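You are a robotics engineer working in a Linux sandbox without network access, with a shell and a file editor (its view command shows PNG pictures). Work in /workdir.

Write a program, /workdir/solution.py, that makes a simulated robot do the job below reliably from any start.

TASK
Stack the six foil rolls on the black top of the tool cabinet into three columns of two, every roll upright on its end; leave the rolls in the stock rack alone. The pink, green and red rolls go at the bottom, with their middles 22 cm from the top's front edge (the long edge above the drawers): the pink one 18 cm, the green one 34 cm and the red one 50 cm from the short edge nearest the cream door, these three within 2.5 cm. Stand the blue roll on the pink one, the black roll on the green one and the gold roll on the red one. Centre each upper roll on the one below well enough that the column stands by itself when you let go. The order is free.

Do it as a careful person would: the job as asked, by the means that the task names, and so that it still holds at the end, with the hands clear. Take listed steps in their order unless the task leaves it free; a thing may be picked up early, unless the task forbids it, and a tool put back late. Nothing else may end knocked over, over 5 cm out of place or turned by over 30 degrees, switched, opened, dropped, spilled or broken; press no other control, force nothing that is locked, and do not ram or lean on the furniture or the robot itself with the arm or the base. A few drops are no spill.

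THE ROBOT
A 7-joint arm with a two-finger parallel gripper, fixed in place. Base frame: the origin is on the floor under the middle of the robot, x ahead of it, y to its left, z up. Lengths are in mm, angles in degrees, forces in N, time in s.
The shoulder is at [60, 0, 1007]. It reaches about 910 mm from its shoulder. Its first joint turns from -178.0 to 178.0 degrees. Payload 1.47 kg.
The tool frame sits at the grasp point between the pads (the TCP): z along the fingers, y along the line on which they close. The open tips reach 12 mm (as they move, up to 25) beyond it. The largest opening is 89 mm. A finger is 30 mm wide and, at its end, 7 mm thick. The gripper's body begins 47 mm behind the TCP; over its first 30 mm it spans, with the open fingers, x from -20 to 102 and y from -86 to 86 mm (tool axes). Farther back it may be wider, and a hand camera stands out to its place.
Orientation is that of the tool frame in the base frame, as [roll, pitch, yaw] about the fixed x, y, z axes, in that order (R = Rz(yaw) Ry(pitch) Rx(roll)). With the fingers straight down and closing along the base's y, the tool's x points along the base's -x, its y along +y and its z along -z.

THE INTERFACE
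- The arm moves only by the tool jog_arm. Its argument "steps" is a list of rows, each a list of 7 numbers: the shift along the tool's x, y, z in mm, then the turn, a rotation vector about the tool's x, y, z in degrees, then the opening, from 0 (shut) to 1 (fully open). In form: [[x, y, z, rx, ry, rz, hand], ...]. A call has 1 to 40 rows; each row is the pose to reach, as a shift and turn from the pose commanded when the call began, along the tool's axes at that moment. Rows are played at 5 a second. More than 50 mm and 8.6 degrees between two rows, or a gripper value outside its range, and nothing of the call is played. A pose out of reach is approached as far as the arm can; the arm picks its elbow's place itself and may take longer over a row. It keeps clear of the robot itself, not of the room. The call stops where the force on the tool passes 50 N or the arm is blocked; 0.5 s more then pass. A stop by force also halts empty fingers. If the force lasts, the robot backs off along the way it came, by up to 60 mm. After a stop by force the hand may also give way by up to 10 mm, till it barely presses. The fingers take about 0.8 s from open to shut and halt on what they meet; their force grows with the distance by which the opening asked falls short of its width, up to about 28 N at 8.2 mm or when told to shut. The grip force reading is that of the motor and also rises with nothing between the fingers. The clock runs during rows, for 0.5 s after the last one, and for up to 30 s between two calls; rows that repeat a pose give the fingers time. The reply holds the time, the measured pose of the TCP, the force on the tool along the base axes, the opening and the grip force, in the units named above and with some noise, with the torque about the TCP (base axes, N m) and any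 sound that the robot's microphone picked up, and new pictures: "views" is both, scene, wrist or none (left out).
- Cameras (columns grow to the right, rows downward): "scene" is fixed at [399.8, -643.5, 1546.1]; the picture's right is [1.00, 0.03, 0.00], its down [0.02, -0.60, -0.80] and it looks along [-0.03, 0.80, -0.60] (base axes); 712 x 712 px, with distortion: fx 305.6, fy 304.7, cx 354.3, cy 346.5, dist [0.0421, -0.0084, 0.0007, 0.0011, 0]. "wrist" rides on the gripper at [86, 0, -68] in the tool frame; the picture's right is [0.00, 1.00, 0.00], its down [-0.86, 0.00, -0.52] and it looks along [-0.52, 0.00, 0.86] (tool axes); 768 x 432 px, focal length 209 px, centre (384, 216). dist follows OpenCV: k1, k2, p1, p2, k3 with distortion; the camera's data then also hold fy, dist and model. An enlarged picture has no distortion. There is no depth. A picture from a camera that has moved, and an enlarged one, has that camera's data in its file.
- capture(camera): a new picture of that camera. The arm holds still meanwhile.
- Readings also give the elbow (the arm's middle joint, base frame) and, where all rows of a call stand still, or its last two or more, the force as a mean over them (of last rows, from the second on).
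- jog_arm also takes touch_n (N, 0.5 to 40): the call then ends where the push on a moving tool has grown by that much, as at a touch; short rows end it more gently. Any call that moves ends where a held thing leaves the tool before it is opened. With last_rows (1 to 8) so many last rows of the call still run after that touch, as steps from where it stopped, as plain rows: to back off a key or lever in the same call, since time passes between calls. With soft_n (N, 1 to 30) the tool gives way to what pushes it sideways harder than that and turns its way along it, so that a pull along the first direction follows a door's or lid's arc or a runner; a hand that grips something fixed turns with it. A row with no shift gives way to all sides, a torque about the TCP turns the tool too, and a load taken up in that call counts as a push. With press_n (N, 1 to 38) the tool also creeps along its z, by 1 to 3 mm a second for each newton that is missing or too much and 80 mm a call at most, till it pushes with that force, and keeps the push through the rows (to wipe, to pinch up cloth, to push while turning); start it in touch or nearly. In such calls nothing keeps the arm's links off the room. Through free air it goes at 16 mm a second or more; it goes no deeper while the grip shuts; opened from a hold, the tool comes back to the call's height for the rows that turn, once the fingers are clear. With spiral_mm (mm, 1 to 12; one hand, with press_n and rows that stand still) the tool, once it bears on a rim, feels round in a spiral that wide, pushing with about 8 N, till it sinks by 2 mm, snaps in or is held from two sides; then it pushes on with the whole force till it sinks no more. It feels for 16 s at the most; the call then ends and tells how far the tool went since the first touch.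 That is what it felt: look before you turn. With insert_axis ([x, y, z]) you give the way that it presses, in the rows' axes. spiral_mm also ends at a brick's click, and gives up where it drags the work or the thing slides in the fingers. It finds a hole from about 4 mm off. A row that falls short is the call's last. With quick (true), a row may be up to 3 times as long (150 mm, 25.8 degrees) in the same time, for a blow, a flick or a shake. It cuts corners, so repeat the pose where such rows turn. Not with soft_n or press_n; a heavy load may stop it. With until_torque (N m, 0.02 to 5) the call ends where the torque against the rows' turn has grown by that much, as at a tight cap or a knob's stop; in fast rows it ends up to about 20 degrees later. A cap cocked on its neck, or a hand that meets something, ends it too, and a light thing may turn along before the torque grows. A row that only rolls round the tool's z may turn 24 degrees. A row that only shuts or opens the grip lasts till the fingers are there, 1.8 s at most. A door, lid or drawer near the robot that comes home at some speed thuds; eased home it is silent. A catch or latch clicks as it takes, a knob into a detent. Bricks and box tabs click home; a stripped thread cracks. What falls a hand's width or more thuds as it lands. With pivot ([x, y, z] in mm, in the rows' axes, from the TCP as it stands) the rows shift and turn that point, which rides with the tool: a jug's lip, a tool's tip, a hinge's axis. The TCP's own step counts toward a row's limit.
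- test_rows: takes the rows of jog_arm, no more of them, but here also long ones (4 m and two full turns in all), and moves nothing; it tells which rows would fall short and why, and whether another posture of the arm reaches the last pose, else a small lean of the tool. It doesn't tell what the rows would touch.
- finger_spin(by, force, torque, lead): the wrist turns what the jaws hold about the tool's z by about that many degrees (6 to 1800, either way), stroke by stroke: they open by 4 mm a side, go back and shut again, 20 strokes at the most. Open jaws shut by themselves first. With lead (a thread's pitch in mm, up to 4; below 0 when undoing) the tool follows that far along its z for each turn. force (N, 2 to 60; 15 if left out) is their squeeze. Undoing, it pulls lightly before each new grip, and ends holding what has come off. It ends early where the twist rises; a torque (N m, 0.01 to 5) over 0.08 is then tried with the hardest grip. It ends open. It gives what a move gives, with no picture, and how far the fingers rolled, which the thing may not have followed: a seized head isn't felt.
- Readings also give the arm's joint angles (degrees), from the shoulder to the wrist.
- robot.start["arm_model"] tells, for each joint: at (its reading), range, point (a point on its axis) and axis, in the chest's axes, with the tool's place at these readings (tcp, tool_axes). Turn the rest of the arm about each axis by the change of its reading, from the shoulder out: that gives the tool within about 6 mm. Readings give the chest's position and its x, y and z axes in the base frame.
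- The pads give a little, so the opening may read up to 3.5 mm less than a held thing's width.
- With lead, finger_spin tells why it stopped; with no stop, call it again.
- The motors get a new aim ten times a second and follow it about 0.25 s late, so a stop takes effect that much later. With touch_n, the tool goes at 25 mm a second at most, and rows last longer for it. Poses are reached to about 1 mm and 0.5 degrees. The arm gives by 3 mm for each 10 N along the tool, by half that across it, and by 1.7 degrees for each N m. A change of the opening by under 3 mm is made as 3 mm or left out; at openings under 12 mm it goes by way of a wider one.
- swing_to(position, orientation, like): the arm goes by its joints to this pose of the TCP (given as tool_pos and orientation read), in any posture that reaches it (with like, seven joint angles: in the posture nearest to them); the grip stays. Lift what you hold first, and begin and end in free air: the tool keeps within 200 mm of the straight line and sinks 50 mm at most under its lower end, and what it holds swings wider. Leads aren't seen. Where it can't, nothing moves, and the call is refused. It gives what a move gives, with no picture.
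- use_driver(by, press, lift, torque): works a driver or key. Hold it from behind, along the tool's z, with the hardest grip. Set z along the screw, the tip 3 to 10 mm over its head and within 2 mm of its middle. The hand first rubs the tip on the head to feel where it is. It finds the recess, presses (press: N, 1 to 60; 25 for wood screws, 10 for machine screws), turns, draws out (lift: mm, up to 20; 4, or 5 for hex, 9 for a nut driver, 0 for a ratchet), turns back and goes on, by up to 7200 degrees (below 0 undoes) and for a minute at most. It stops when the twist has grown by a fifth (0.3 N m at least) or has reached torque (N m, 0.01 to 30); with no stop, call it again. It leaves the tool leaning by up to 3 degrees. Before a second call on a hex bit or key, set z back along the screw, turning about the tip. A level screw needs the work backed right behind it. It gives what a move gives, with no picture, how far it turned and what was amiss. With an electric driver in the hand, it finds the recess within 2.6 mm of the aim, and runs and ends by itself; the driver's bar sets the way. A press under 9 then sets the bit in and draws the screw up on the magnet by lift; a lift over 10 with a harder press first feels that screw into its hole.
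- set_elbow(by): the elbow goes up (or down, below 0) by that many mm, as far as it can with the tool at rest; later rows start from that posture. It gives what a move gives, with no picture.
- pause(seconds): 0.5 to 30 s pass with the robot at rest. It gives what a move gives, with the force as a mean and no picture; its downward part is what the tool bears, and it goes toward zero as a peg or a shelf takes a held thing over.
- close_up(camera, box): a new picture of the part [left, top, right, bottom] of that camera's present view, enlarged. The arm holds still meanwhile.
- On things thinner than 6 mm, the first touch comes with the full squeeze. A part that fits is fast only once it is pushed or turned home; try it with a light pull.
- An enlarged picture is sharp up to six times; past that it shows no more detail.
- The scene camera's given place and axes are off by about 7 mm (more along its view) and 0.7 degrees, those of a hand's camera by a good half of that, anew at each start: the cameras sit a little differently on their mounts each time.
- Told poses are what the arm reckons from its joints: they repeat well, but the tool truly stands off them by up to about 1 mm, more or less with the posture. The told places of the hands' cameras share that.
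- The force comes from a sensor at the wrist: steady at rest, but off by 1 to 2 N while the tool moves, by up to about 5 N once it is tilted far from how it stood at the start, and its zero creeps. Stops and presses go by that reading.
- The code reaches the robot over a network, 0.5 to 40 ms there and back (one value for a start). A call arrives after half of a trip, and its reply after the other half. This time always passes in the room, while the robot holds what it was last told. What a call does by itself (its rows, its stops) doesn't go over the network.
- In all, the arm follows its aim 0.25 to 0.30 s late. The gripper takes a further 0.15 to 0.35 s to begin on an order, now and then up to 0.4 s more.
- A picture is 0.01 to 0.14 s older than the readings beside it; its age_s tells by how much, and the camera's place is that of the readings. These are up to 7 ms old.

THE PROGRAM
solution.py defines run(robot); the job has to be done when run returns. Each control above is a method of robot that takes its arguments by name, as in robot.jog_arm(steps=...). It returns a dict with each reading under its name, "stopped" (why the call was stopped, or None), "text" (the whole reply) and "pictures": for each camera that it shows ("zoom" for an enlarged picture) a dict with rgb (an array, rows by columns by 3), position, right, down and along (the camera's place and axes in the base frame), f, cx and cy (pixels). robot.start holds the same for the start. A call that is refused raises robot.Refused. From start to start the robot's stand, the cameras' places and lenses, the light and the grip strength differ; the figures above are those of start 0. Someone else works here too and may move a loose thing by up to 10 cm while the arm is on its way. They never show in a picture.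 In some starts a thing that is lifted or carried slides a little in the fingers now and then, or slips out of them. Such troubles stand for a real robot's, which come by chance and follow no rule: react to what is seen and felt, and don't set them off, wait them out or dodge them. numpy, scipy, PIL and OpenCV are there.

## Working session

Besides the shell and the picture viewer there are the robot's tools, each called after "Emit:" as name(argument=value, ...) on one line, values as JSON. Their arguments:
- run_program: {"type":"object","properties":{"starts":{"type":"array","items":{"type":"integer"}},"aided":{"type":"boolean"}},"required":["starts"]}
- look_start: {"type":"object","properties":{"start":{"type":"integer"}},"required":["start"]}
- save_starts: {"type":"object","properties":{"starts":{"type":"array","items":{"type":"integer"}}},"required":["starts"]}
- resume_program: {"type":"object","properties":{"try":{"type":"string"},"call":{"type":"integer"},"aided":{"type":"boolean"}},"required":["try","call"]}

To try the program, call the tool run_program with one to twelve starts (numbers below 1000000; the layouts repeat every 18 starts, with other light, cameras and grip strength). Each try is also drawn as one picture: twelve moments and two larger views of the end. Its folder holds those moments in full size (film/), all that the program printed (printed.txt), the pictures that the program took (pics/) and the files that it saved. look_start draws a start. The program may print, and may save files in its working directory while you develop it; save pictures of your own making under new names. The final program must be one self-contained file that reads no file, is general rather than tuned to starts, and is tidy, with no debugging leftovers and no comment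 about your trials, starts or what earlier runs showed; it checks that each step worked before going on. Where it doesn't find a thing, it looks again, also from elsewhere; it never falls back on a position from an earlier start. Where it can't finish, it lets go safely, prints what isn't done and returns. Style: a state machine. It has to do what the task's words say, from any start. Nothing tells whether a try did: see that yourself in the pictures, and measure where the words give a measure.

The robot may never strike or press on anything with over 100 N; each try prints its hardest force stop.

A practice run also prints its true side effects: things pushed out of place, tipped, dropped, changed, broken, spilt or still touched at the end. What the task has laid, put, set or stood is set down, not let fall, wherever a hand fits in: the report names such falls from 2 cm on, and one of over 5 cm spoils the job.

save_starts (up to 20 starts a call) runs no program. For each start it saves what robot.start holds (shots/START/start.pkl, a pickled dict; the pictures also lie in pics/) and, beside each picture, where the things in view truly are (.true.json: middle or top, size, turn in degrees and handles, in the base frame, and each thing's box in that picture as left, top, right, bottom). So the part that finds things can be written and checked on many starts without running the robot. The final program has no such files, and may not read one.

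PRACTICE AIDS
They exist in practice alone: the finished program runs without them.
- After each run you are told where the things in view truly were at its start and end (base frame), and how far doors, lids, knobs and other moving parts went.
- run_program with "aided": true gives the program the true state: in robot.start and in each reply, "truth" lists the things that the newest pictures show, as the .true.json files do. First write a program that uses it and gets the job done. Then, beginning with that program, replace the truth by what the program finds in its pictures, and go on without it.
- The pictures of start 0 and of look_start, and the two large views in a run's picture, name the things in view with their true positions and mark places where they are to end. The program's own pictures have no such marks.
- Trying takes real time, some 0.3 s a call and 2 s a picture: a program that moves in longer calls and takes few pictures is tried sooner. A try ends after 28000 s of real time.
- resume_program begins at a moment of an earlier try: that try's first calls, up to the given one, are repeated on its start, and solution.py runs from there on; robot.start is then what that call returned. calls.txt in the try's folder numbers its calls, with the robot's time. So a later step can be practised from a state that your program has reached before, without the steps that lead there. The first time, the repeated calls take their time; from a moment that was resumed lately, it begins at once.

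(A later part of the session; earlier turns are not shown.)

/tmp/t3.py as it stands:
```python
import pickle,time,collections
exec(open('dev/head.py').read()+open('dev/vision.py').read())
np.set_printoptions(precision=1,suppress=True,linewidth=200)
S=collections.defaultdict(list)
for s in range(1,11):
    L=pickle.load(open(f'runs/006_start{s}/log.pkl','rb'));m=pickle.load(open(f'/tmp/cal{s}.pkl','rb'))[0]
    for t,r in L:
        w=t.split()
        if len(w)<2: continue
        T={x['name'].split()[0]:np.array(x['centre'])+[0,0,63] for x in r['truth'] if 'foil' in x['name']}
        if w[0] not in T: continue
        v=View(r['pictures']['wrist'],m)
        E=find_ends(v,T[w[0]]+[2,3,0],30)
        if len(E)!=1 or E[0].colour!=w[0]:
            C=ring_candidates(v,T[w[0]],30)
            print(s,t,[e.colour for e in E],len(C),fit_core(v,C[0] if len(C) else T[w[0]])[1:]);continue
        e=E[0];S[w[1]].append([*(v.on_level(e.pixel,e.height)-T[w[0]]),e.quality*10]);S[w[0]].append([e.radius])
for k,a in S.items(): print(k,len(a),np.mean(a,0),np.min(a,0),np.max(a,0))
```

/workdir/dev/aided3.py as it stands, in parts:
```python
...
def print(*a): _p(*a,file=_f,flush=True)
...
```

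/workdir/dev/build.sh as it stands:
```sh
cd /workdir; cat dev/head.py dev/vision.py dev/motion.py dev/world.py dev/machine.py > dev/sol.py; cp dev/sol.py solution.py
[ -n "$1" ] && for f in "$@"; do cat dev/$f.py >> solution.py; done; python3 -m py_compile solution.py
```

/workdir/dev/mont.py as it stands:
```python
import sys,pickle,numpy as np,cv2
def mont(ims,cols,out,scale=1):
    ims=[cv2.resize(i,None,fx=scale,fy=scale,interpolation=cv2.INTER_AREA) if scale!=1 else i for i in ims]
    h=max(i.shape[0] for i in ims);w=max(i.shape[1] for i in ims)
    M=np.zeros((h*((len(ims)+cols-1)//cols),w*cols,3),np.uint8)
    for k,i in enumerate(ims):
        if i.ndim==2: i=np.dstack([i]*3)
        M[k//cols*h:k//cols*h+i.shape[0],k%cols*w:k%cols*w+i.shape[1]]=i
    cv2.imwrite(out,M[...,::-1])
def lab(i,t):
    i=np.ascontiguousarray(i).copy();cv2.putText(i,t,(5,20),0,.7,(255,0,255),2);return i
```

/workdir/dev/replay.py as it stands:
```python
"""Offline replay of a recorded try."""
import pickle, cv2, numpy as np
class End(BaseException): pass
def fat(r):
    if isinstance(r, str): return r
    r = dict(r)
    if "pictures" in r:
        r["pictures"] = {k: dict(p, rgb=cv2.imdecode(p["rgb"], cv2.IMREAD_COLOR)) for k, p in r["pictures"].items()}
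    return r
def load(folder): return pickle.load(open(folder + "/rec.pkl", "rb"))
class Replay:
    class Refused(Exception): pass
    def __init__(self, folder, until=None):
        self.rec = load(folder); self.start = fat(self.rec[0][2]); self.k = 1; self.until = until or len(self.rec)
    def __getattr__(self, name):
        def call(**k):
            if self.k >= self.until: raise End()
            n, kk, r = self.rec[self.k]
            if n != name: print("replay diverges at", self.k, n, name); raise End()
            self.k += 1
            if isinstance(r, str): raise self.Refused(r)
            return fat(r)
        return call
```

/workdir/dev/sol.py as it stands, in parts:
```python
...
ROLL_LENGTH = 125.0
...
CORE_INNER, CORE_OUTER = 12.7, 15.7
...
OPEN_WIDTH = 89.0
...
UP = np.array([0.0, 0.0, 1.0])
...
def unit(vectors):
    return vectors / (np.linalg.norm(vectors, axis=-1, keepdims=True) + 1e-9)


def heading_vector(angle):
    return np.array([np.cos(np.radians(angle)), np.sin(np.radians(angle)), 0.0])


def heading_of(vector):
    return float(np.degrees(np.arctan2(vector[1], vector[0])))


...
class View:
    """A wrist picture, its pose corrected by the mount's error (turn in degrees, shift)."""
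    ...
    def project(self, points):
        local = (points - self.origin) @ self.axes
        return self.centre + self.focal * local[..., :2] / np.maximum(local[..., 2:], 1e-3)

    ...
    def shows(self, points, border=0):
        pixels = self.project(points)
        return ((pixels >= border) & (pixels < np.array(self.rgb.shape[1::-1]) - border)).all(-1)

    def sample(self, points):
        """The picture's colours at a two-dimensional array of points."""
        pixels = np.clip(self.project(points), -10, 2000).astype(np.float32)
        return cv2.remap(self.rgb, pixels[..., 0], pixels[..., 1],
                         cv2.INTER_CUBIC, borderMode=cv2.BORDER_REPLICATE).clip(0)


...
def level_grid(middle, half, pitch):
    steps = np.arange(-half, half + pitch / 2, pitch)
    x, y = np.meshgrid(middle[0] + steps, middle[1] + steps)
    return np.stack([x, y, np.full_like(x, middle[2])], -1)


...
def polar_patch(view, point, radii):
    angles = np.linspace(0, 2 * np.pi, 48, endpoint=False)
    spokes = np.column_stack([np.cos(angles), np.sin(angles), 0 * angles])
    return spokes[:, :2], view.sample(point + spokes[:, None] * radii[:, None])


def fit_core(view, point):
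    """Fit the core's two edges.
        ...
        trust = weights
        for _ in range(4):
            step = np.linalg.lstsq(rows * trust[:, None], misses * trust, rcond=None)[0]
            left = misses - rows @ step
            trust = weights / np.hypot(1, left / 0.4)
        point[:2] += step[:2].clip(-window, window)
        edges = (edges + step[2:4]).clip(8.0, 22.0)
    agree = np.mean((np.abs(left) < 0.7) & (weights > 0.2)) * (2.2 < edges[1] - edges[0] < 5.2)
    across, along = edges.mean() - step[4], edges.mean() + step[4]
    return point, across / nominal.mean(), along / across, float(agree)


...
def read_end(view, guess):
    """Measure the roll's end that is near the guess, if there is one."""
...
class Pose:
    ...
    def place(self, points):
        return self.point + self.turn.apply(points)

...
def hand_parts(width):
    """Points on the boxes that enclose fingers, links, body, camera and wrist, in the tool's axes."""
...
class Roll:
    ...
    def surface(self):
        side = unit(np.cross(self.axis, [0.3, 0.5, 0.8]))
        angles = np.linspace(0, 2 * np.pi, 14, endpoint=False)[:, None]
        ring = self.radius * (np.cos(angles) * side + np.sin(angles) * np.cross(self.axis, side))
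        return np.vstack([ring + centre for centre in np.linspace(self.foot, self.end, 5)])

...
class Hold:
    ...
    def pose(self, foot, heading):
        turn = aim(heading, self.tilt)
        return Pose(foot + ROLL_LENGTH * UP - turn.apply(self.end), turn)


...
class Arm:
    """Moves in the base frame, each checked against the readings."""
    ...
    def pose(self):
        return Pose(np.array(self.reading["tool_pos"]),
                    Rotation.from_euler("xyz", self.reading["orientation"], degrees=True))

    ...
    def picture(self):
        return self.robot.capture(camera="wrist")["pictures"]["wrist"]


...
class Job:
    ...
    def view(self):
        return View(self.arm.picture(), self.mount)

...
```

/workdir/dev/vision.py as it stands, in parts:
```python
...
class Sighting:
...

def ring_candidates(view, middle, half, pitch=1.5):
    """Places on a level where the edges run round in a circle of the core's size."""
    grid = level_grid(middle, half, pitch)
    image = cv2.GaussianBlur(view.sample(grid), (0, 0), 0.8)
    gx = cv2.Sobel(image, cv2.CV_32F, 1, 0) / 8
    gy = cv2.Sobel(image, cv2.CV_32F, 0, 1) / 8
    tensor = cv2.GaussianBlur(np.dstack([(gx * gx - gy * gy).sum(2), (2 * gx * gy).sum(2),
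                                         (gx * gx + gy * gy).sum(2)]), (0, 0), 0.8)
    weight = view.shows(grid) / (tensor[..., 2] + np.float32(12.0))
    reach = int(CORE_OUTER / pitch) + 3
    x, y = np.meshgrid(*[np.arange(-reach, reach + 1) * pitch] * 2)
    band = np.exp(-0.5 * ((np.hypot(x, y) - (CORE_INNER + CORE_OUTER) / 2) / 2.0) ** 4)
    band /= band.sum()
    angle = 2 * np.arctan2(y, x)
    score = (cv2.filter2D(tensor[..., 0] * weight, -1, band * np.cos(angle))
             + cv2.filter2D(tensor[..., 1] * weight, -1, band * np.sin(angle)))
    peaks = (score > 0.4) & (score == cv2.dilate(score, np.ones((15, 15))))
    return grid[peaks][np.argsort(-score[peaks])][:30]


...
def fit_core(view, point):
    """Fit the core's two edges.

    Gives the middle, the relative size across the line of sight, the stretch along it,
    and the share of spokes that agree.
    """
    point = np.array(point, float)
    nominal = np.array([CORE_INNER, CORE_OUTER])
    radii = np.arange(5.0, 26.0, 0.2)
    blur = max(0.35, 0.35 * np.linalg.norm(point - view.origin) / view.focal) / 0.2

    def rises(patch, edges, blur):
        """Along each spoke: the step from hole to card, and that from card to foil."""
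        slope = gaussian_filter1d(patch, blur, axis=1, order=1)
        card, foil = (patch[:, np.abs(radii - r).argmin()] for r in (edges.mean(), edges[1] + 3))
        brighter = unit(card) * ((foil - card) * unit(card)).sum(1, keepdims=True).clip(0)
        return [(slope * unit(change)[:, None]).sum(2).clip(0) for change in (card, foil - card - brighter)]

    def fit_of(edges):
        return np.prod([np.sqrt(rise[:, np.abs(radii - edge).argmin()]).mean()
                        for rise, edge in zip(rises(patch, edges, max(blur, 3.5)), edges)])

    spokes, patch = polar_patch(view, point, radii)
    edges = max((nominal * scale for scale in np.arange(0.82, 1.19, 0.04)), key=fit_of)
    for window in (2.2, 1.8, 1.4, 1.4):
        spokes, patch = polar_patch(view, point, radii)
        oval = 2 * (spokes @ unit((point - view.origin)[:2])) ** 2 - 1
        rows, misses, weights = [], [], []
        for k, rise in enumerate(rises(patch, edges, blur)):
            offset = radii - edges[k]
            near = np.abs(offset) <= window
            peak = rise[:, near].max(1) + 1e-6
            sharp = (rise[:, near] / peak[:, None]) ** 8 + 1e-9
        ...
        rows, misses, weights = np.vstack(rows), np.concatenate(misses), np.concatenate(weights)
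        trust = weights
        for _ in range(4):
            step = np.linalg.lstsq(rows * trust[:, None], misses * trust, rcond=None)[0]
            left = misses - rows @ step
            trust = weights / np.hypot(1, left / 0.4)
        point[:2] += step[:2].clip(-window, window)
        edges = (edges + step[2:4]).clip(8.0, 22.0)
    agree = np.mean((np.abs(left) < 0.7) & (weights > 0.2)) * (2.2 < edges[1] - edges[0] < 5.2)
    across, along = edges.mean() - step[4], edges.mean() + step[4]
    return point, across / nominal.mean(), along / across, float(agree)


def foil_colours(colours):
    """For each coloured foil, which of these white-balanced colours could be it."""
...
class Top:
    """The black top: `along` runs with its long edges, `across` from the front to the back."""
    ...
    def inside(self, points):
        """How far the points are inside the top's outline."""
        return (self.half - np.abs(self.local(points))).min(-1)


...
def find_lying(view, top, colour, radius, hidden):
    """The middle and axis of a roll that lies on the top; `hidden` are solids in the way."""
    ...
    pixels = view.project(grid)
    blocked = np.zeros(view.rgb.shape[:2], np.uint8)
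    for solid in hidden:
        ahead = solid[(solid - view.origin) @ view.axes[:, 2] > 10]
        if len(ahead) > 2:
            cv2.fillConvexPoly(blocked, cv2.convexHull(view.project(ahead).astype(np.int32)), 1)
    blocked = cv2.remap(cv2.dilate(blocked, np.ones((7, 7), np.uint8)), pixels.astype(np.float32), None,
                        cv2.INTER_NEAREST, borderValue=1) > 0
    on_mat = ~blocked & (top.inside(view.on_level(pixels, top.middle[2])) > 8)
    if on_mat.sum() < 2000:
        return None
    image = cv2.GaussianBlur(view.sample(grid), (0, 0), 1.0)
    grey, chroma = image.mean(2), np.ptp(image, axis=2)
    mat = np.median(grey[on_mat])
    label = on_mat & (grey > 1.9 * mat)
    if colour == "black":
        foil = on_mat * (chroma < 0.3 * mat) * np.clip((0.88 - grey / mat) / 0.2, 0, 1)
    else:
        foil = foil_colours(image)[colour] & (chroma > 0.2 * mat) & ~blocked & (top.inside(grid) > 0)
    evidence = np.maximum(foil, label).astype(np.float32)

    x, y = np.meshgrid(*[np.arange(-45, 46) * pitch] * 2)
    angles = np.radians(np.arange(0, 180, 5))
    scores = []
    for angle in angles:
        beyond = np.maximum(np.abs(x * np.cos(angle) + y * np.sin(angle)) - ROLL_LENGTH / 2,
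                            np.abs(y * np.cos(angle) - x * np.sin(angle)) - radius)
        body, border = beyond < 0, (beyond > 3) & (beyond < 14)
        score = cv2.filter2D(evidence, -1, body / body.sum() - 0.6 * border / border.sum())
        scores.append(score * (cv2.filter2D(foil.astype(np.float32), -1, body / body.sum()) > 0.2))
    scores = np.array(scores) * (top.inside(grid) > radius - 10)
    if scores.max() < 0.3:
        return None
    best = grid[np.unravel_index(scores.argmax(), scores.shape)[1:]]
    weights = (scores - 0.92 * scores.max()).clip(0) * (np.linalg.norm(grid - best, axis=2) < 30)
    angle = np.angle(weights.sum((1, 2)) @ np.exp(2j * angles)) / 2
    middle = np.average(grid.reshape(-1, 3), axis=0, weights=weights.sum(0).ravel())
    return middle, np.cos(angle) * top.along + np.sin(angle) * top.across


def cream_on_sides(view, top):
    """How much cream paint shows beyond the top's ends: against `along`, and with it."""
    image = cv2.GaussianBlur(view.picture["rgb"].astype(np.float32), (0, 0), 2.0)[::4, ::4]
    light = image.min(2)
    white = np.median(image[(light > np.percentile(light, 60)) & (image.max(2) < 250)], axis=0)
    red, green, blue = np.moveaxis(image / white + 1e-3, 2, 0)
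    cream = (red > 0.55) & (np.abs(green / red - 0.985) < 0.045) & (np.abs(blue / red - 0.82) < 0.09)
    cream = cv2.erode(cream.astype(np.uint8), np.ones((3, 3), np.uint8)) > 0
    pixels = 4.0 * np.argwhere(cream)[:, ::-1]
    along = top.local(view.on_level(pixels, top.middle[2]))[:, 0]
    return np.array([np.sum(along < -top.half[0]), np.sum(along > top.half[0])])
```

```bash
cd /workdir && cat > /tmp/t8.py <<'EOF'
import sys; sys.path.insert(0,'/workdir/dev')
from replay import *
from mont import *
src=open('/workdir/dev/sol.py').read().replace("    across, along = edges.mean()","    global TH; TH=(edges[1]-edges[0], np.linalg.norm(point - view.origin) / view.focal,np.mean((np.abs(left) < 0.7) & (weights > 0.2)))\n    across, along = edges.mean()")
exec(src)
np.set_printoptions(precision=2,suppress=True,linewidth=200)
rec=load('runs/009_start102'); mount=np.array([0,0,-.1,.6,-4.1,3])
ims=[]
for k in (18,20,22,24,68,73,75):
    n,_,r=rec[k]
    if n!='capture': print(k,n); continue
    r=fat(r); v=View(r['pictures']['wrist'],mount)
    for t in r['truth']:
        if 'foil' in t['name'] and t['name'].split()[0] in ('green','pink','black') and t['centre'][2]>1000 and v.shows(np.array(t['centre'])+63*UP,6):
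            g=np.array(t['centre'])+63.5*UP
            e=read_end(v,g); p=fit_core(v,g)
            _, patch = polar_patch(v, p[0], np.arange(0.0, 40.0, 0.5) * p[1]); pr=np.median(patch,0)
            print(k,t['name'],e and e.colour,np.array(p[1:]),np.array(TH),pr[:19].mean(0),pr[27:30].mean(0),pr[38:46].mean(0))
            ims.append(v.sample(level_grid(g,45,.45)).clip(0,255).astype(np.uint8))
from PIL import Image
Image.fromarray(np.vstack([np.hstack((ims+[ims[0]*0]*9)[i*6:i*6+6]) for i in range((len(ims)+5)//6)])).save('/tmp/m.png')
EOF
python3 /tmp/t8.py
```

```text
18 pink foil roll pink [0.97 1.   1.  ] [5.04 2.08 1.  ] [37.64 25.54 15.05] [182.57 142.63 114.68] [167.19 102.59 116.38]
18 green foil roll None [0.97 1.   0.  ] [5.48 1.8  1.  ] [21.27 15.21  9.9 ] [162.36 141.4  101.68] [ 42.63 117.21  64.27]
18 black foil roll None [0.98 1.   0.  ] [5.75 1.79 1.  ] [25.82 15.6   8.94] [159.38 128.89  96.61] [25.72 21.91 20.27]
20 pink foil roll pink [0.93 1.   0.99] [3.72 1.79 0.99] [22.81 12.02  7.83] [161.62 122.23 102.87] [219.22 141.98 161.28]
20 green foil roll None [0.97 1.   0.  ] [5.27 1.86 1.  ] [28.77 18.1  10.57] [143.14 122.9   88.78] [32.01 92.04 49.07]
20 black foil roll None [0.98 1.01 0.  ] [5.43 2.15 0.97] [42.63 30.22 19.75] [151.98 122.59  92.52] [23.73 19.65 18.31]
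22 pink foil roll pink [0.97 1.   1.  ] [4.85 2.66 1.  ] [46.37 32.65 21.52] [180.5  142.1  112.17] [154.    93.4  105.95]
22 green foil roll None [1.15 1.02 0.57] [3.74 2.15 0.57] [48.62 48.47 48.44] [38.42 46.83 45.48] [38.84 47.65 46.78]
22 black foil roll None [0.97 1.   0.  ] [5.32 1.85 1.  ] [22.21 14.34 10.24] [152.64 123.97  94.1 ] [41.25 37.61 39.05]
24 pink foil roll None [1.31 0.99 0.41] [4.27 2.18 0.41] [53.29 53.36 53.84] [52.68 51.45 51.9 ] [52.55 51.39 52.2 ]
24 green foil roll None [0.97 1.   0.  ] [2.02 1.92 1.  ] [31.18 52.7  15.36] [166.78 176.56 140.88] [211.   254.71 246.71]
24 black foil roll black [0.97 1.   1.  ] [5.19 1.92 1.  ] [28.28 18.23 10.  ] [166.76 136.35 104.64] [51.88 49.66 54.08]
68 pink foil roll pink [1.01 1.02 0.78] [4.53 0.75 0.78] [10.65  6.13  3.93] [119.41  89.45  67.84] [93.82 54.72 65.01]
68 green foil roll green [0.99 1.   1.  ] [3.58 1.1  1.  ] [36.72 25.4  16.24] [152.93 121.08  86.61] [20.03 74.76 40.17]
73 pink foil roll pink [0.94 0.99 1.  ] [3.7  2.06 1.  ] [49.92 36.74 26.05] [167.11 127.64 104.66] [195.62 123.88 140.62]
73 green foil roll None [0.99 1.   0.  ] [5.44 1.9  1.  ] [53.58 40.26 27.68] [152.83 135.02  95.6 ] [ 38.52 116.26  61.69]
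73 black foil roll None [0.98 1.   0.  ] [5.74 1.79 1.  ] [23.69 15.45  9.13] [155.1  125.27  94.41] [25.22 21.26 19.8 ]
75 pink foil roll pink [0.94 1.01 1.  ] [3.78 1.85 1.  ] [33.4  23.41 15.37] [137.68 103.5   85.85] [169.59 106.47 121.99]
75 green foil roll None [0.98 1.01 0.  ] [5.32 2.04 1.  ] [47.19 34.53 24.25] [133.06 114.63  81.47] [29.42 92.47 49.03]
75 black foil roll None [0.99 0.99 0.  ] [5.41 2.15 1.  ] [34.25 23.3  14.16] [142.61 115.2   85.85] [18.08 14.99 14.88]
```

View /tmp/m.png

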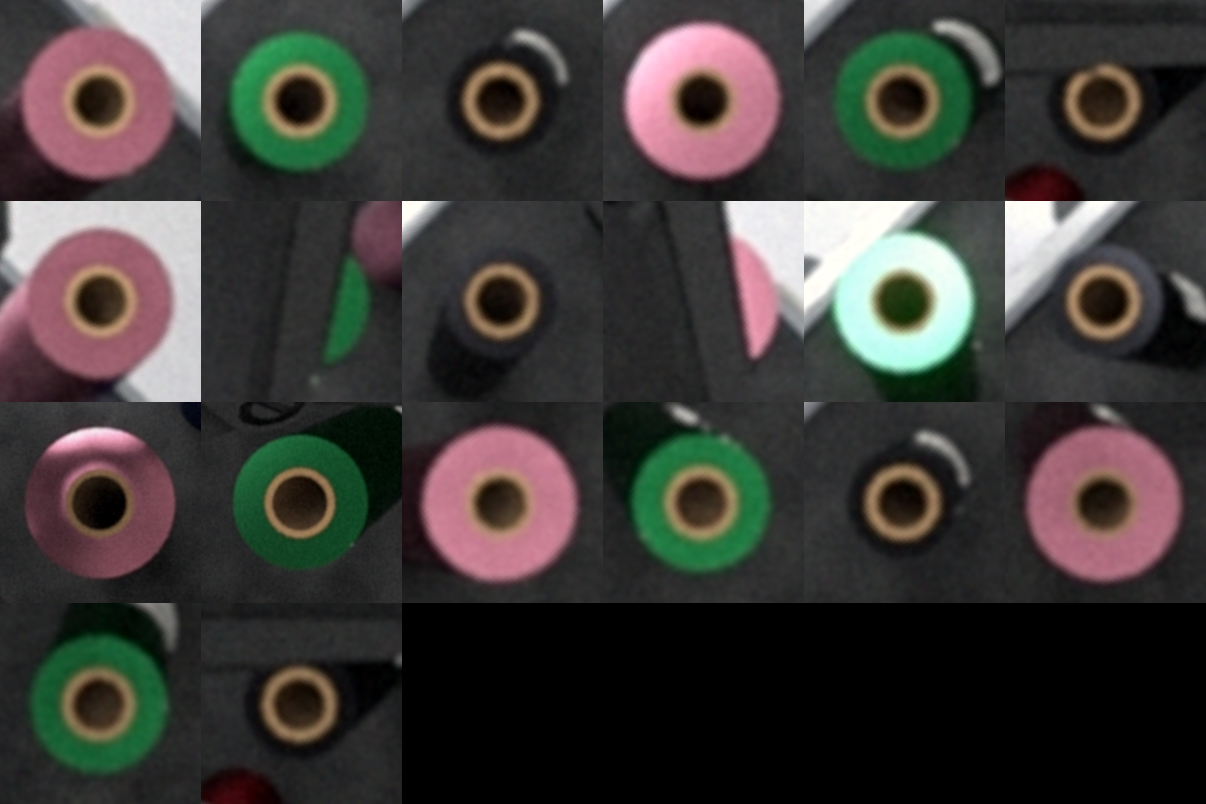

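```bash
cd /workdir && sed -i 's/(2.2 < edges\[1\] - edges\[0\] < 5.2)/(2.2 < edges[1] - edges[0] < 7.5)/' dev/vision.py && sh dev/build.sh trace && cat > /tmp/t9.py <<'EOF'
import sys,types; sys.path.insert(0,'/workdir/dev')
from replay import *
src=open('/workdir/dev/sol.py').read().replace("    across, along = edges.mean()","    global TH; TH=(*edges,np.mean((np.abs(left) < 0.7) & (weights > 0.2)))\n    across, along = edges.mean()")
exec(src)
np.set_printoptions(precision=2,suppress=True,linewidth=200)
rec=load('runs/009_start102'); mount=np.array([0,0,-.1,.6,-4.1,3])
r=fat(rec[68][2]); v=View(r['pictures']['wrist'],mount)
g=np.array([546,320,1086.])
for c in ring_candidates(v,g,40): print(c, fit_core(v,c),TH)
ims=[v.sample(level_grid(g,45,.25))]
L=pickle.load(open(f'runs/006_start4/log.pkl','rb'));m=pickle.load(open(f'/tmp/cal4.pkl','rb'))[0]
for t,r in L:
    if t in('gold lift','gold shut'):
        x=[x for x in r['truth'] if x['name'].startswith('gold')][0]; g=np.array(x['centre'])+63*UP
        v=View(r['pictures']['wrist'],m); print(t,g)
        for c in ring_candidates(v,g,40): print(c, fit_core(v,c),TH)
        ims.append(v.sample(level_grid(g,45,.25)))
from PIL import Image
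Image.fromarray(np.hstack(ims).clip(0,255).astype(np.uint8)).save('/tmp/m.png')
EOF
python3 /tmp/t9.py
```

```text
[ 546.5  320.5 1086. ] (array([ 546.56,  319.95, 1086.  ]), np.float64(1.015633095738144), np.float64(1.0158283109562163), 0.75) (np.float64(12.151553210579502), np.float64(16.920702450069893), np.float64(0.75))
gold shut [ 218.  686. 1085.]
[ 218.5  683.5 1085. ] (array([ 218.18,  683.46, 1085.  ]), np.float64(1.017881834003442), np.float64(1.1073108186510818), 0.8229166666666666) (np.float64(13.71757186970321), np.float64(16.741334423131566), np.float64(0.8229166666666666))
gold lift [ 218.  686. 1110.]
[ 218.5  683.5 1110. ] (array([ 218.01,  683.47, 1110.  ]), np.float64(1.0172172733037408), np.float64(1.1050066272963242), 0.8229166666666666) (np.float64(13.677549495205042), np.float64(16.72818774900128), np.float64(0.8229166666666666))
```

View /tmp/m.png

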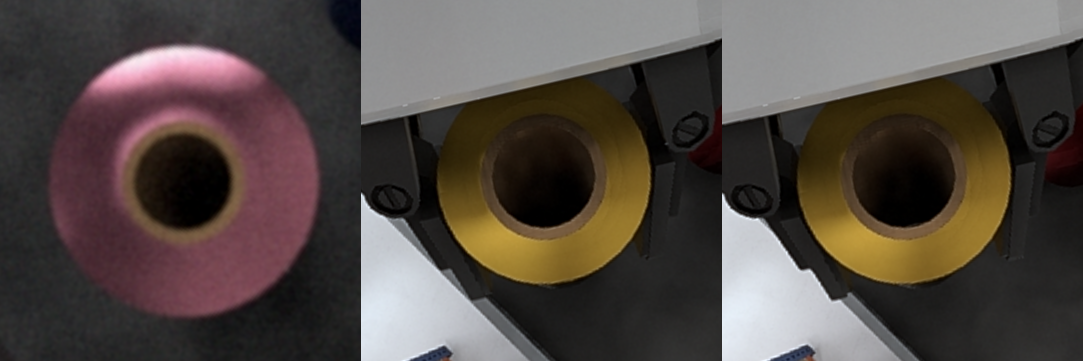

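```bash
cd /workdir && python3 - <<'EOF'
p='dev/vision.py'; s=open(p).read()
a=s.index("    def fit_of(edges):"); b=s.index("    for window in (2.2")
s=s[:a]+'''    def starts():
        for shift in (0.0, -1.5, 1.5, -3.0, 3.0) if pixel < 0.8 else (0.0,):
            start = point + shift * unit((point - view.origin) * [1, 1, 0])
            _, patch = polar_patch(view, start, radii)
            for edges in nominal * np.arange(0.82, 1.19, 0.04)[:, None]:
                inner, outer = (np.sqrt(rise[:, np.abs(radii - edge).argmin()]).mean()
                                for rise, edge in zip(rises(patch, edges, max(blur, 3.5)), edges))
                yield inner * outer ** 2, start, edges

    _, point, edges = max(starts(), key=lambda start: start[0])
'''+s[b:]
s=s.replace("    blur = max(0.35, 0.35 * np.linalg.norm(point - view.origin) / view.focal) / 0.2\n","    pixel = np.linalg.norm(point - view.origin) / view.focal\n    blur = 0.35 * max(pixel, 1.0) / 0.2\n")
s=s.replace("    point = np.array(point, float)\n    nominal","    nominal")
open(p,'w').write(s)
EOF
sh dev/build.sh trace; time python3 /tmp/t5.py 2>&1 | grep -v lying | awk '$4>1 || $5!=0'; time python3 /tmp/t3.py 2>&1 | tail -30 | cut -c1-200
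```

```text
1 black raise 3 -3.5 [-0.2 -1.   2.1]
1 black carry 5 -5.1 [-0.6 -1.2  2. ]
1 black lower 4 -4.6 [-0.7 -1.4  2.3]
1 gold down 0 -2.0 [0.7 0.8 3. ]
6 black raise 3 -3.7 [1.1 0.2 1.9]
6 black carry 3 -3.6 [1.  0.4 1.9]
6 black lower 3 -3.6 [ 0.9 -0.1  1.3]
10 black raise 3 -4.0 [0.9 1.3 1.1]
10 black carry 3 -3.9 [0.2 1.  0.5]
10 black lower 3 -3.9 [0.6 1.5 0.3]
[  60.    -0.1 1007. ] 648.8390028155841 246.79371000000006 75.98865291114194
3 pink over [] 1 (np.float64(0.9585205601210188), np.float64(1.0056997327903674), 1.0)
4 pink over [] 1 (np.float64(0.876346908447304), np.float64(0.9975913081281247), 0.0)
8 pink over [] 1 (np.float64(0.8739759757776651), np.float64(1.0066363004834264), 0.0)
over 57 [-0.2 -0.9 -5.6 10. ] [ -2.2  -3.2 -13.1   9.5] [ 1.5  1.3 -0.6 10. ]
red 80 [30.9] [30.5] [32.]
near 60 [ 0.1 -0.6 -1.5  9.8] [-1.8 -3.  -6.5  8.5] [ 2.3  1.2  1.  10. ]
down 60 [ 0.  -0.6  0.4  9.1] [-2.1 -3.  -2.7  8.5] [2.2 1.1 2.6 9.5]
shut 60 [-0.  -0.7  0.   8.9] [-2.1 -3.1 -3.8  8.4] [2.1 1.1 2.4 9.4]
lift 60 [-0.2 -0.7 -0.1  8.9] [-2.1 -3.2 -3.2  8.4] [2.4 0.9 2.  9.3]
carry 60 [-0.3 -1.  -0.1  9.1] [-4.6 -5.6 -3.3  8.6] [1.5 1.1 2.3 9.9]
lower 60 [ 0.  -0.9 -0.5  9.1] [-4.1 -5.  -3.8  8.8] [ 2.   1.   1.6 10. ]
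back 60 [ 0.1 -0.6 -1.2  9.9] [-1.7 -3.  -5.6  9.3] [ 1.9  1.   1.3 10. ]
green 80 [30.6] [30.] [31.5]
pink 77 [34.4] [34.] [36.]
blue 90 [29.1] [28.5] [30.]
raise 30 [-0.2 -1.  -0.1  8.9] [-2.  -4.3 -3.6  8.6] [1.8 1.2 1.8 9.4]
black 90 [25.5] [24.5] [26.5]
gold 90 [26.7] [26.5] [28.]
real	0m43.601s
user	0m41.928s
sys	0m1.192s

real	0m19.910s
user	0m19.660s
sys	0m0.370s
```

```bash
cd /workdir && cat > /tmp/t10.py <<'EOF'
import sys,types,pickle; sys.path.insert(0,'/workdir/dev')
from sol import *
from PIL import Image
L=pickle.load(open('runs/007_start17/log.pkl','rb'))
ims=[]
for t,r in L:
    if 'lying' not in t: continue
    x=[x for x in r['truth'] if x['name'].startswith('black')][0]
    p=r['pictures']['wrist']; print(t,p['f'],x['centre'],x['yaw'],np.round(p['position']))
    v=View(p,np.zeros(6))
    if len(ims)<1 or 'overview' in t:
        im=v.sample(level_grid(np.array(x['centre']),130,0.7))
        ims.append((255*(im/160).clip(0,1)**.7).astype(np.uint8))
Image.fromarray(np.hstack(ims)).save('/tmp/m.png')
EOF
python3 /tmp/t10.py
```

```text
black lying 208.9 [583.0, 388.0, 985.0] 122.0 [ 610.  396. 1330.]
black lying 208.9 [583.0, 388.0, 985.0] 122.0 [ 610.  396. 1330.]
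black lying 208.9 [583.0, 388.0, 985.0] 122.0 [ 610.  396. 1330.]
green lying 208.9 [583.0, 388.0, 985.0] 122.0 [ 766.  264. 1330.]
green lying 208.9 [583.0, 388.0, 985.0] 122.0 [ 766.  264. 1330.]
green lying 208.9 [583.0, 388.0, 985.0] 122.0 [ 766.  264. 1330.]
red lying 208.9 [583.0, 388.0, 985.0] 122.0 [ 486.  533. 1329.]
red lying 208.9 [583.0, 388.0, 985.0] 122.0 [ 486.  533. 1329.]
red lying 208.9 [583.0, 388.0, 985.0] 122.0 [ 486.  533. 1329.]
lying overview 208.9 [583.0, 388.0, 985.0] 122.0 [ 429.  205. 1455.]
lying overview 208.9 [583.0, 388.0, 985.0] 122.0 [ 299.  336. 1456.]
lying overview 208.9 [583.0, 388.0, 985.0] 122.0 [ 555.   73. 1455.]
```

View /tmp/m.png

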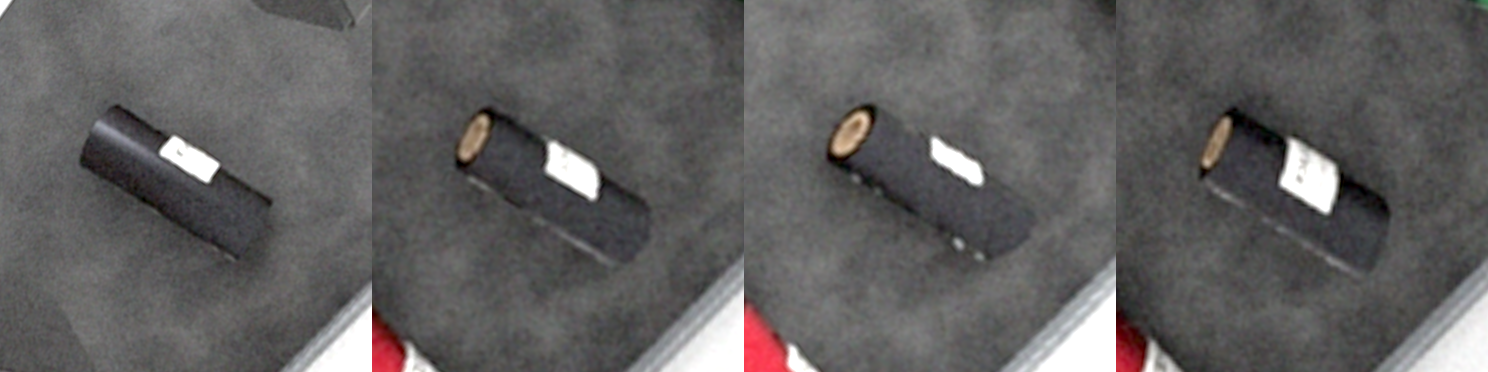

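```bash
cd /workdir && python3 - <<'EOF'
p='dev/vision.py'; s=open(p).read()
s=s.replace("yield inner * outer ** 2, start, edges","yield inner * outer, start, edges")
a=s.index("def ring_candidates"); b=s.index("    reach = int(CORE_OUTER")
s=s[:a]+'''def edge_directions(image, noise):
    """Cosine and sine of twice the direction in which the colour changes, 0 where it hardly does."""
    gx = cv2.Sobel(image, cv2.CV_32F, 1, 0) / 8
    gy = cv2.Sobel(image, cv2.CV_32F, 0, 1) / 8
    tensor = cv2.GaussianBlur(np.dstack([(gx * gx - gy * gy).sum(2), (2 * gx * gy).sum(2),
                                         (gx * gx + gy * gy).sum(2)]), (0, 0), 0.8)
    return np.moveaxis(tensor[..., :2] / (tensor[..., 2:] + np.float32(noise)), 2, 0)


def ring_candidates(view, middle, half, pitch=1.5):
    """Places on a level where the edges run round in a circle of the core's size."""
    grid = level_grid(middle, half, pitch)
    cosine, sine = edge_directions(cv2.GaussianBlur(view.sample(grid), (0, 0), 0.8), 12.0) * view.shows(grid)
'''+s[b:]
s=s.replace('''    score = (cv2.filter2D(tensor[..., 0] * weight, -1, band * np.cos(angle))
             + cv2.filter2D(tensor[..., 1] * weight, -1, band * np.sin(angle)))
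''','''    score = cv2.filter2D(cosine, -1, band * np.cos(angle)) + cv2.filter2D(sine, -1, band * np.sin(angle))
''')
a=s.index("    image = cv2.GaussianBlur(view.sample(grid), (0, 0), 1.0)\n    grey, chroma"); b=s.index("def cream_on_sides")
s=s[:a]+'''    image = cv2.GaussianBlur(view.sample(grid), (0, 0), 1.0)
    grey, chroma = image.mean(2), np.ptp(image, axis=2)
    mat = np.median(grey[on_mat])
    if colour == "black":
        foil = on_mat * (chroma < 0.3 * mat) * np.clip((1.0 - grey / mat) / 0.25, 0, 1)
    else:
        foil = foil_colours(image)[colour] & (chroma > 0.2 * mat) & ~blocked & (top.inside(grid) > 0)
    foil = foil.astype(np.float32)
    evidence = np.maximum(foil, on_mat & (grey > 1.9 * mat))
    cosine, sine = edge_directions(image, (0.03 * mat) ** 2) * ~blocked

    x, y = np.meshgrid(*[np.arange(-45, 46) * pitch] * 2)
    angles = np.radians(np.arange(0, 180, 5))
    scores = []
    for angle in angles:
        past_end = np.abs(x * np.cos(angle) + y * np.sin(angle)) - ROLL_LENGTH / 2
        past_side = np.abs(y * np.cos(angle) - x * np.sin(angle)) - radius
        beyond = np.maximum(past_end, past_side)
        body, border = beyond < 0, (beyond > 3) & (beyond < 14)
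        outline = np.exp(-0.5 * (beyond / 3.0) ** 2) * np.sign(past_end - past_side)
        score = (cv2.filter2D(evidence, -1, body / body.sum() - 0.6 * border / border.sum())
                 + cv2.filter2D(np.cos(2 * angle) * cosine + np.sin(2 * angle) * sine, -1,
                                outline / np.abs(outline).sum()))
        scores.append(score * (cv2.filter2D(foil, -1, body / body.sum()) > 0.2))
    scores = np.array(scores) * (top.inside(grid) > radius - 10)
    best = grid[np.unravel_index(scores.argmax(), scores.shape)[1:]]
    weights = (scores - 0.92 * scores.max()).clip(0) * (np.linalg.norm(grid - best, axis=2) < 30)
    if scores.max() < LYING_SCORE:
        return None
    angle = np.angle(weights.sum((1, 2)) @ np.exp(2j * angles)) / 2
    middle = np.average(grid.reshape(-1, 3), axis=0, weights=weights.sum(0).ravel())
    return scores.max(), middle, np.cos(angle) * top.along + np.sin(angle) * top.across


'''+s[b:]
open(p,'w').write(s)
EOF
sh dev/build.sh trace; cat > /tmp/t11.py <<'EOF'
import pickle,sys,types;sys.path.insert(0,'dev')
import sol; from sol import *
sol.LYING_SCORE=0.01
np.set_printoptions(precision=1,suppress=True,linewidth=200)
L=pickle.load(open('runs/007_start17/log.pkl','rb'))
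arm=Arm(types.SimpleNamespace(start=L[0][1]))
top=Top(np.array([543,331,960.]),heading_vector(-45),heading_vector(45),np.array([335,221.]))
last=None
for t,r in L:
    if 'lying' not in t or (t==last and 'over' not in t): continue
    last=t
    T={x['name'].split()[0]:x for x in r['truth'] if 'foil' in x['name']}
    arm.reading=r
    rolls={k:Roll(np.array(y['centre']),UP if y['tilt']<45 else heading_vector(y['yaw']-90),y['size'][0]/2) for k,y in T.items()}
    for n,x in T.items():
        hidden = [arm.pose.place(part) for part in hand_parts(OPEN_WIDTH)[:7]]+[ro.surface() for o,ro in rolls.items() if o!=n]
        f=find_lying(View(r['pictures']['wrist'],np.zeros(6)),top,n,x['size'][0]/2,hidden)
        print(n,'L' if x['tilt']>45 else 'up',f and (round(float(f[0]),2),(f[1]-x['centre'])[:2],round((heading_of(f[2])-x['yaw'])%180-90)),end='; ')
    print(t)
EOF
python3 /tmp/t11.py; python3 /tmp/t3.py 2>&1 | head -3 | cut -c1-200;  sed -i '/^L=pickle.load(open(.runs\/007/,$d' /tmp/t5.py; python3 /tmp/t5.py | awk '$4>1 || $5!=0' | grep -v black
```

```text
pink up None; blue up (0.96, array([  2.6, -25.8]), -25); green up None; black L (1.08, array([-10.3,  -5.7]), -2); red up None; gold up None; black lying
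pink up None; blue up None; green L (1.39, array([-4.2, -2.4]), 1); black L (0.95, array([208.6, -48.3]), -76); red up None; gold up None; green lying
pink up None; blue up (0.85, array([ -1.9, -11.8]), -20); green L (1.46, array([ 12.3, -18. ]), 3); black L (0.96, array([-92.2, 251.6]), -76); red L (1.39, array([-3.7, -4.8]), 1); gold up (0.62, array([-24.2, -16. ]), 66); red lying
pink up (1.09, array([ 15.3, -23.3]), -1); blue up (1.11, array([17.9, -8.7]), 28); green L (1.54, array([11.8,  4.4]), 2); black L (1.17, array([5.4, 1.7]), -1); red L (1.48, array([4.1, 8.8]), -1); gold up (1.12, array([-7.2,  7.3]), -25); lying overview
pink up (1.27, array([  6.3, -15.8]), 4); blue up (1.23, array([ 10.2, -11.6]), 17); green L (1.53, array([18.4,  0.4]), 3); black L (1.01, array([9.4, 1.2]), 4); red L (1.46, array([7.2, 6.1]), 1); gold up (0.97, array([ 0.2, 12.5]), -56); lying overview
pink up (0.88, array([ 21. , -14.2]), 1); blue up (0.98, array([17.4,  5.9]), 69); green L (1.53, array([8.5, 6.6]), 1); black L (1.25, array([2.1, 3.2]), -2); red L (1.34, array([-0.7, 16.4]), -3); gold up (0.94, array([-10. ,  10.3]), -18); lying overview
over 60 [-0.2 -0.9 -5.7 10. ] [ -2.2  -3.2 -13.1   9.5] [ 1.5  1.3 -0.6 10. ]
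red 80 [30.9] [30.5] [32.]
near 60 [ 0.1 -0.6 -1.5  9.8] [-1.8 -3.  -6.5  8.5] [ 2.3  1.2  1.  10. ]
1 gold down 0 -2.0 [0.7 0.8 3. ]
```

```bash
cd /workdir && cat > /tmp/t10.py <<'EOF'
import sys,types,pickle; sys.path.insert(0,'/workdir/dev')
from sol import *
from PIL import Image
L=pickle.load(open('runs/007_start17/log.pkl','rb'))
ims=[]
for tag,c in (('green lying',(791,340,985)),('red lying',(491,640,985))):
    r=[r for t,r in L if t==tag][0]
    p=r['pictures']['wrist']; v=View(p,np.zeros(6)); im=p['rgb'].copy()
    arm=Arm(types.SimpleNamespace(start=L[0][1])); arm.reading=r
    for part in hand_parts(OPEN_WIDTH)[:7]:
        s=arm.pose.place(part); s=s[(s - v.origin) @ v.axes[:, 2] > 10]
        if len(s)>2: cv2.polylines(im,[cv2.convexHull(v.project(s).astype(np.int32))],True,(255,255,0))
    cv2.circle(im,tuple(v.project(np.array(c,float)).astype(int)),5,(255,0,0))
    ims.append(im)
Image.fromarray(np.hstack(ims)).save('/tmp/m.png')
EOF
python3 /tmp/t10.py
```

```text
(no output)
```

View /tmp/m.png

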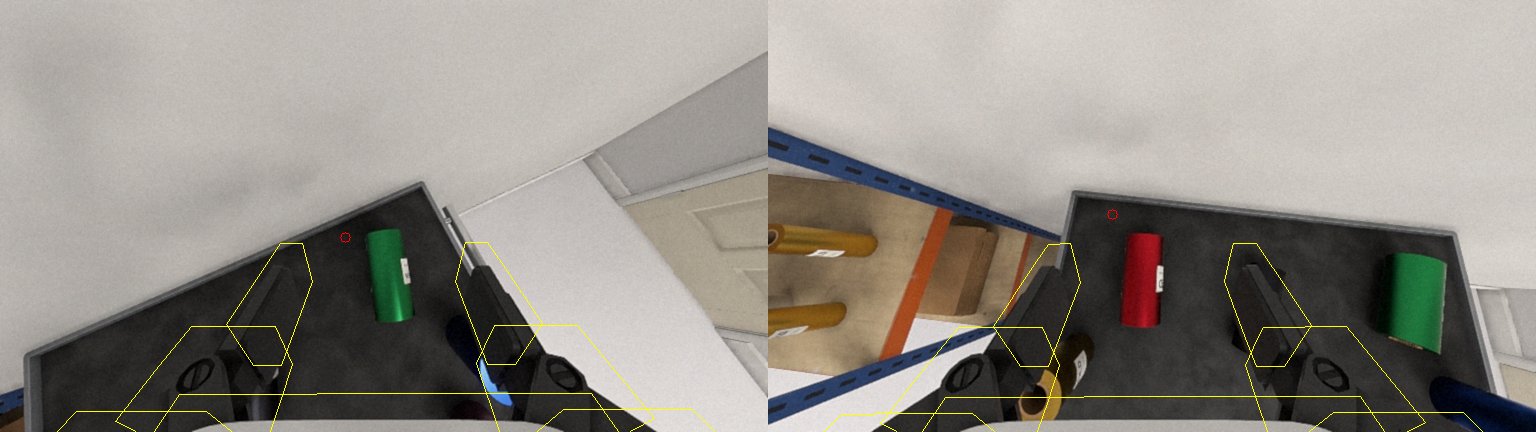

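```bash
cd /workdir && python3 - <<'EOF'
p='dev/vision.py'; s=open(p).read()
s=s.replace("edge_directions(image, (0.03 * mat) ** 2) * ~blocked","edge_directions(image, (0.03 * mat) ** 2) * on_mat")
s=s.replace("top.middle[2])) > 8)\n    if on_mat","top.middle[2])) > 14)\n    if on_mat")
open(p,'w').write(s)
EOF
sh dev/build.sh trace; python3 /tmp/t11.py
```

```text
pink up None; blue up (0.66, array([ -0.5, -17.8]), -27); green up None; black L (1.07, array([-10.3,  -5.7]), -2); red up None; gold up None; black lying
pink up None; blue up None; green L (1.39, array([-4.2, -2.4]), 1); black L (0.63, array([169.8, -69.9]), 5); red up None; gold up None; green lying
pink up None; blue up (0.71, array([ 0.1, -8.2]), -9); green L (1.46, array([ 11.9, -17.5]), 4); black L (0.7, array([162.8, -61.3]), -4); red L (1.39, array([-3.7, -4.8]), 1); gold up (0.62, array([-24.3, -16. ]), 66); red lying
pink up (0.99, array([ 12.1, -21. ]), -3); blue up (1.02, array([15.2, -7.2]), 28); green L (1.54, array([11.1,  3.9]), 2); black L (1.17, array([5.4, 1.7]), -1); red L (1.48, array([4.1, 8.8]), -1); gold up (0.95, array([-8.6, 13.3]), -27); lying overview
pink up (1.19, array([  5.6, -15.5]), 1); blue up (1.0, array([  8.2, -10.8]), 16); green L (1.52, array([17.2, -0.3]), 3); black L (1.01, array([9.4, 1.2]), 4); red L (1.46, array([7.2, 6.1]), 1); gold up (0.89, array([ 2.9, 21.7]), -57); lying overview
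pink up (0.79, array([ 2.5, 10.5]), -10); blue up (0.9, array([18.3,  8.2]), 66); green L (1.52, array([7.7, 6.1]), 1); black L (1.25, array([2.1, 3.2]), -2); red L (1.34, array([-0.7, 16.5]), -3); gold up (0.76, array([-8.2,  4.6]), -17); lying overview
```

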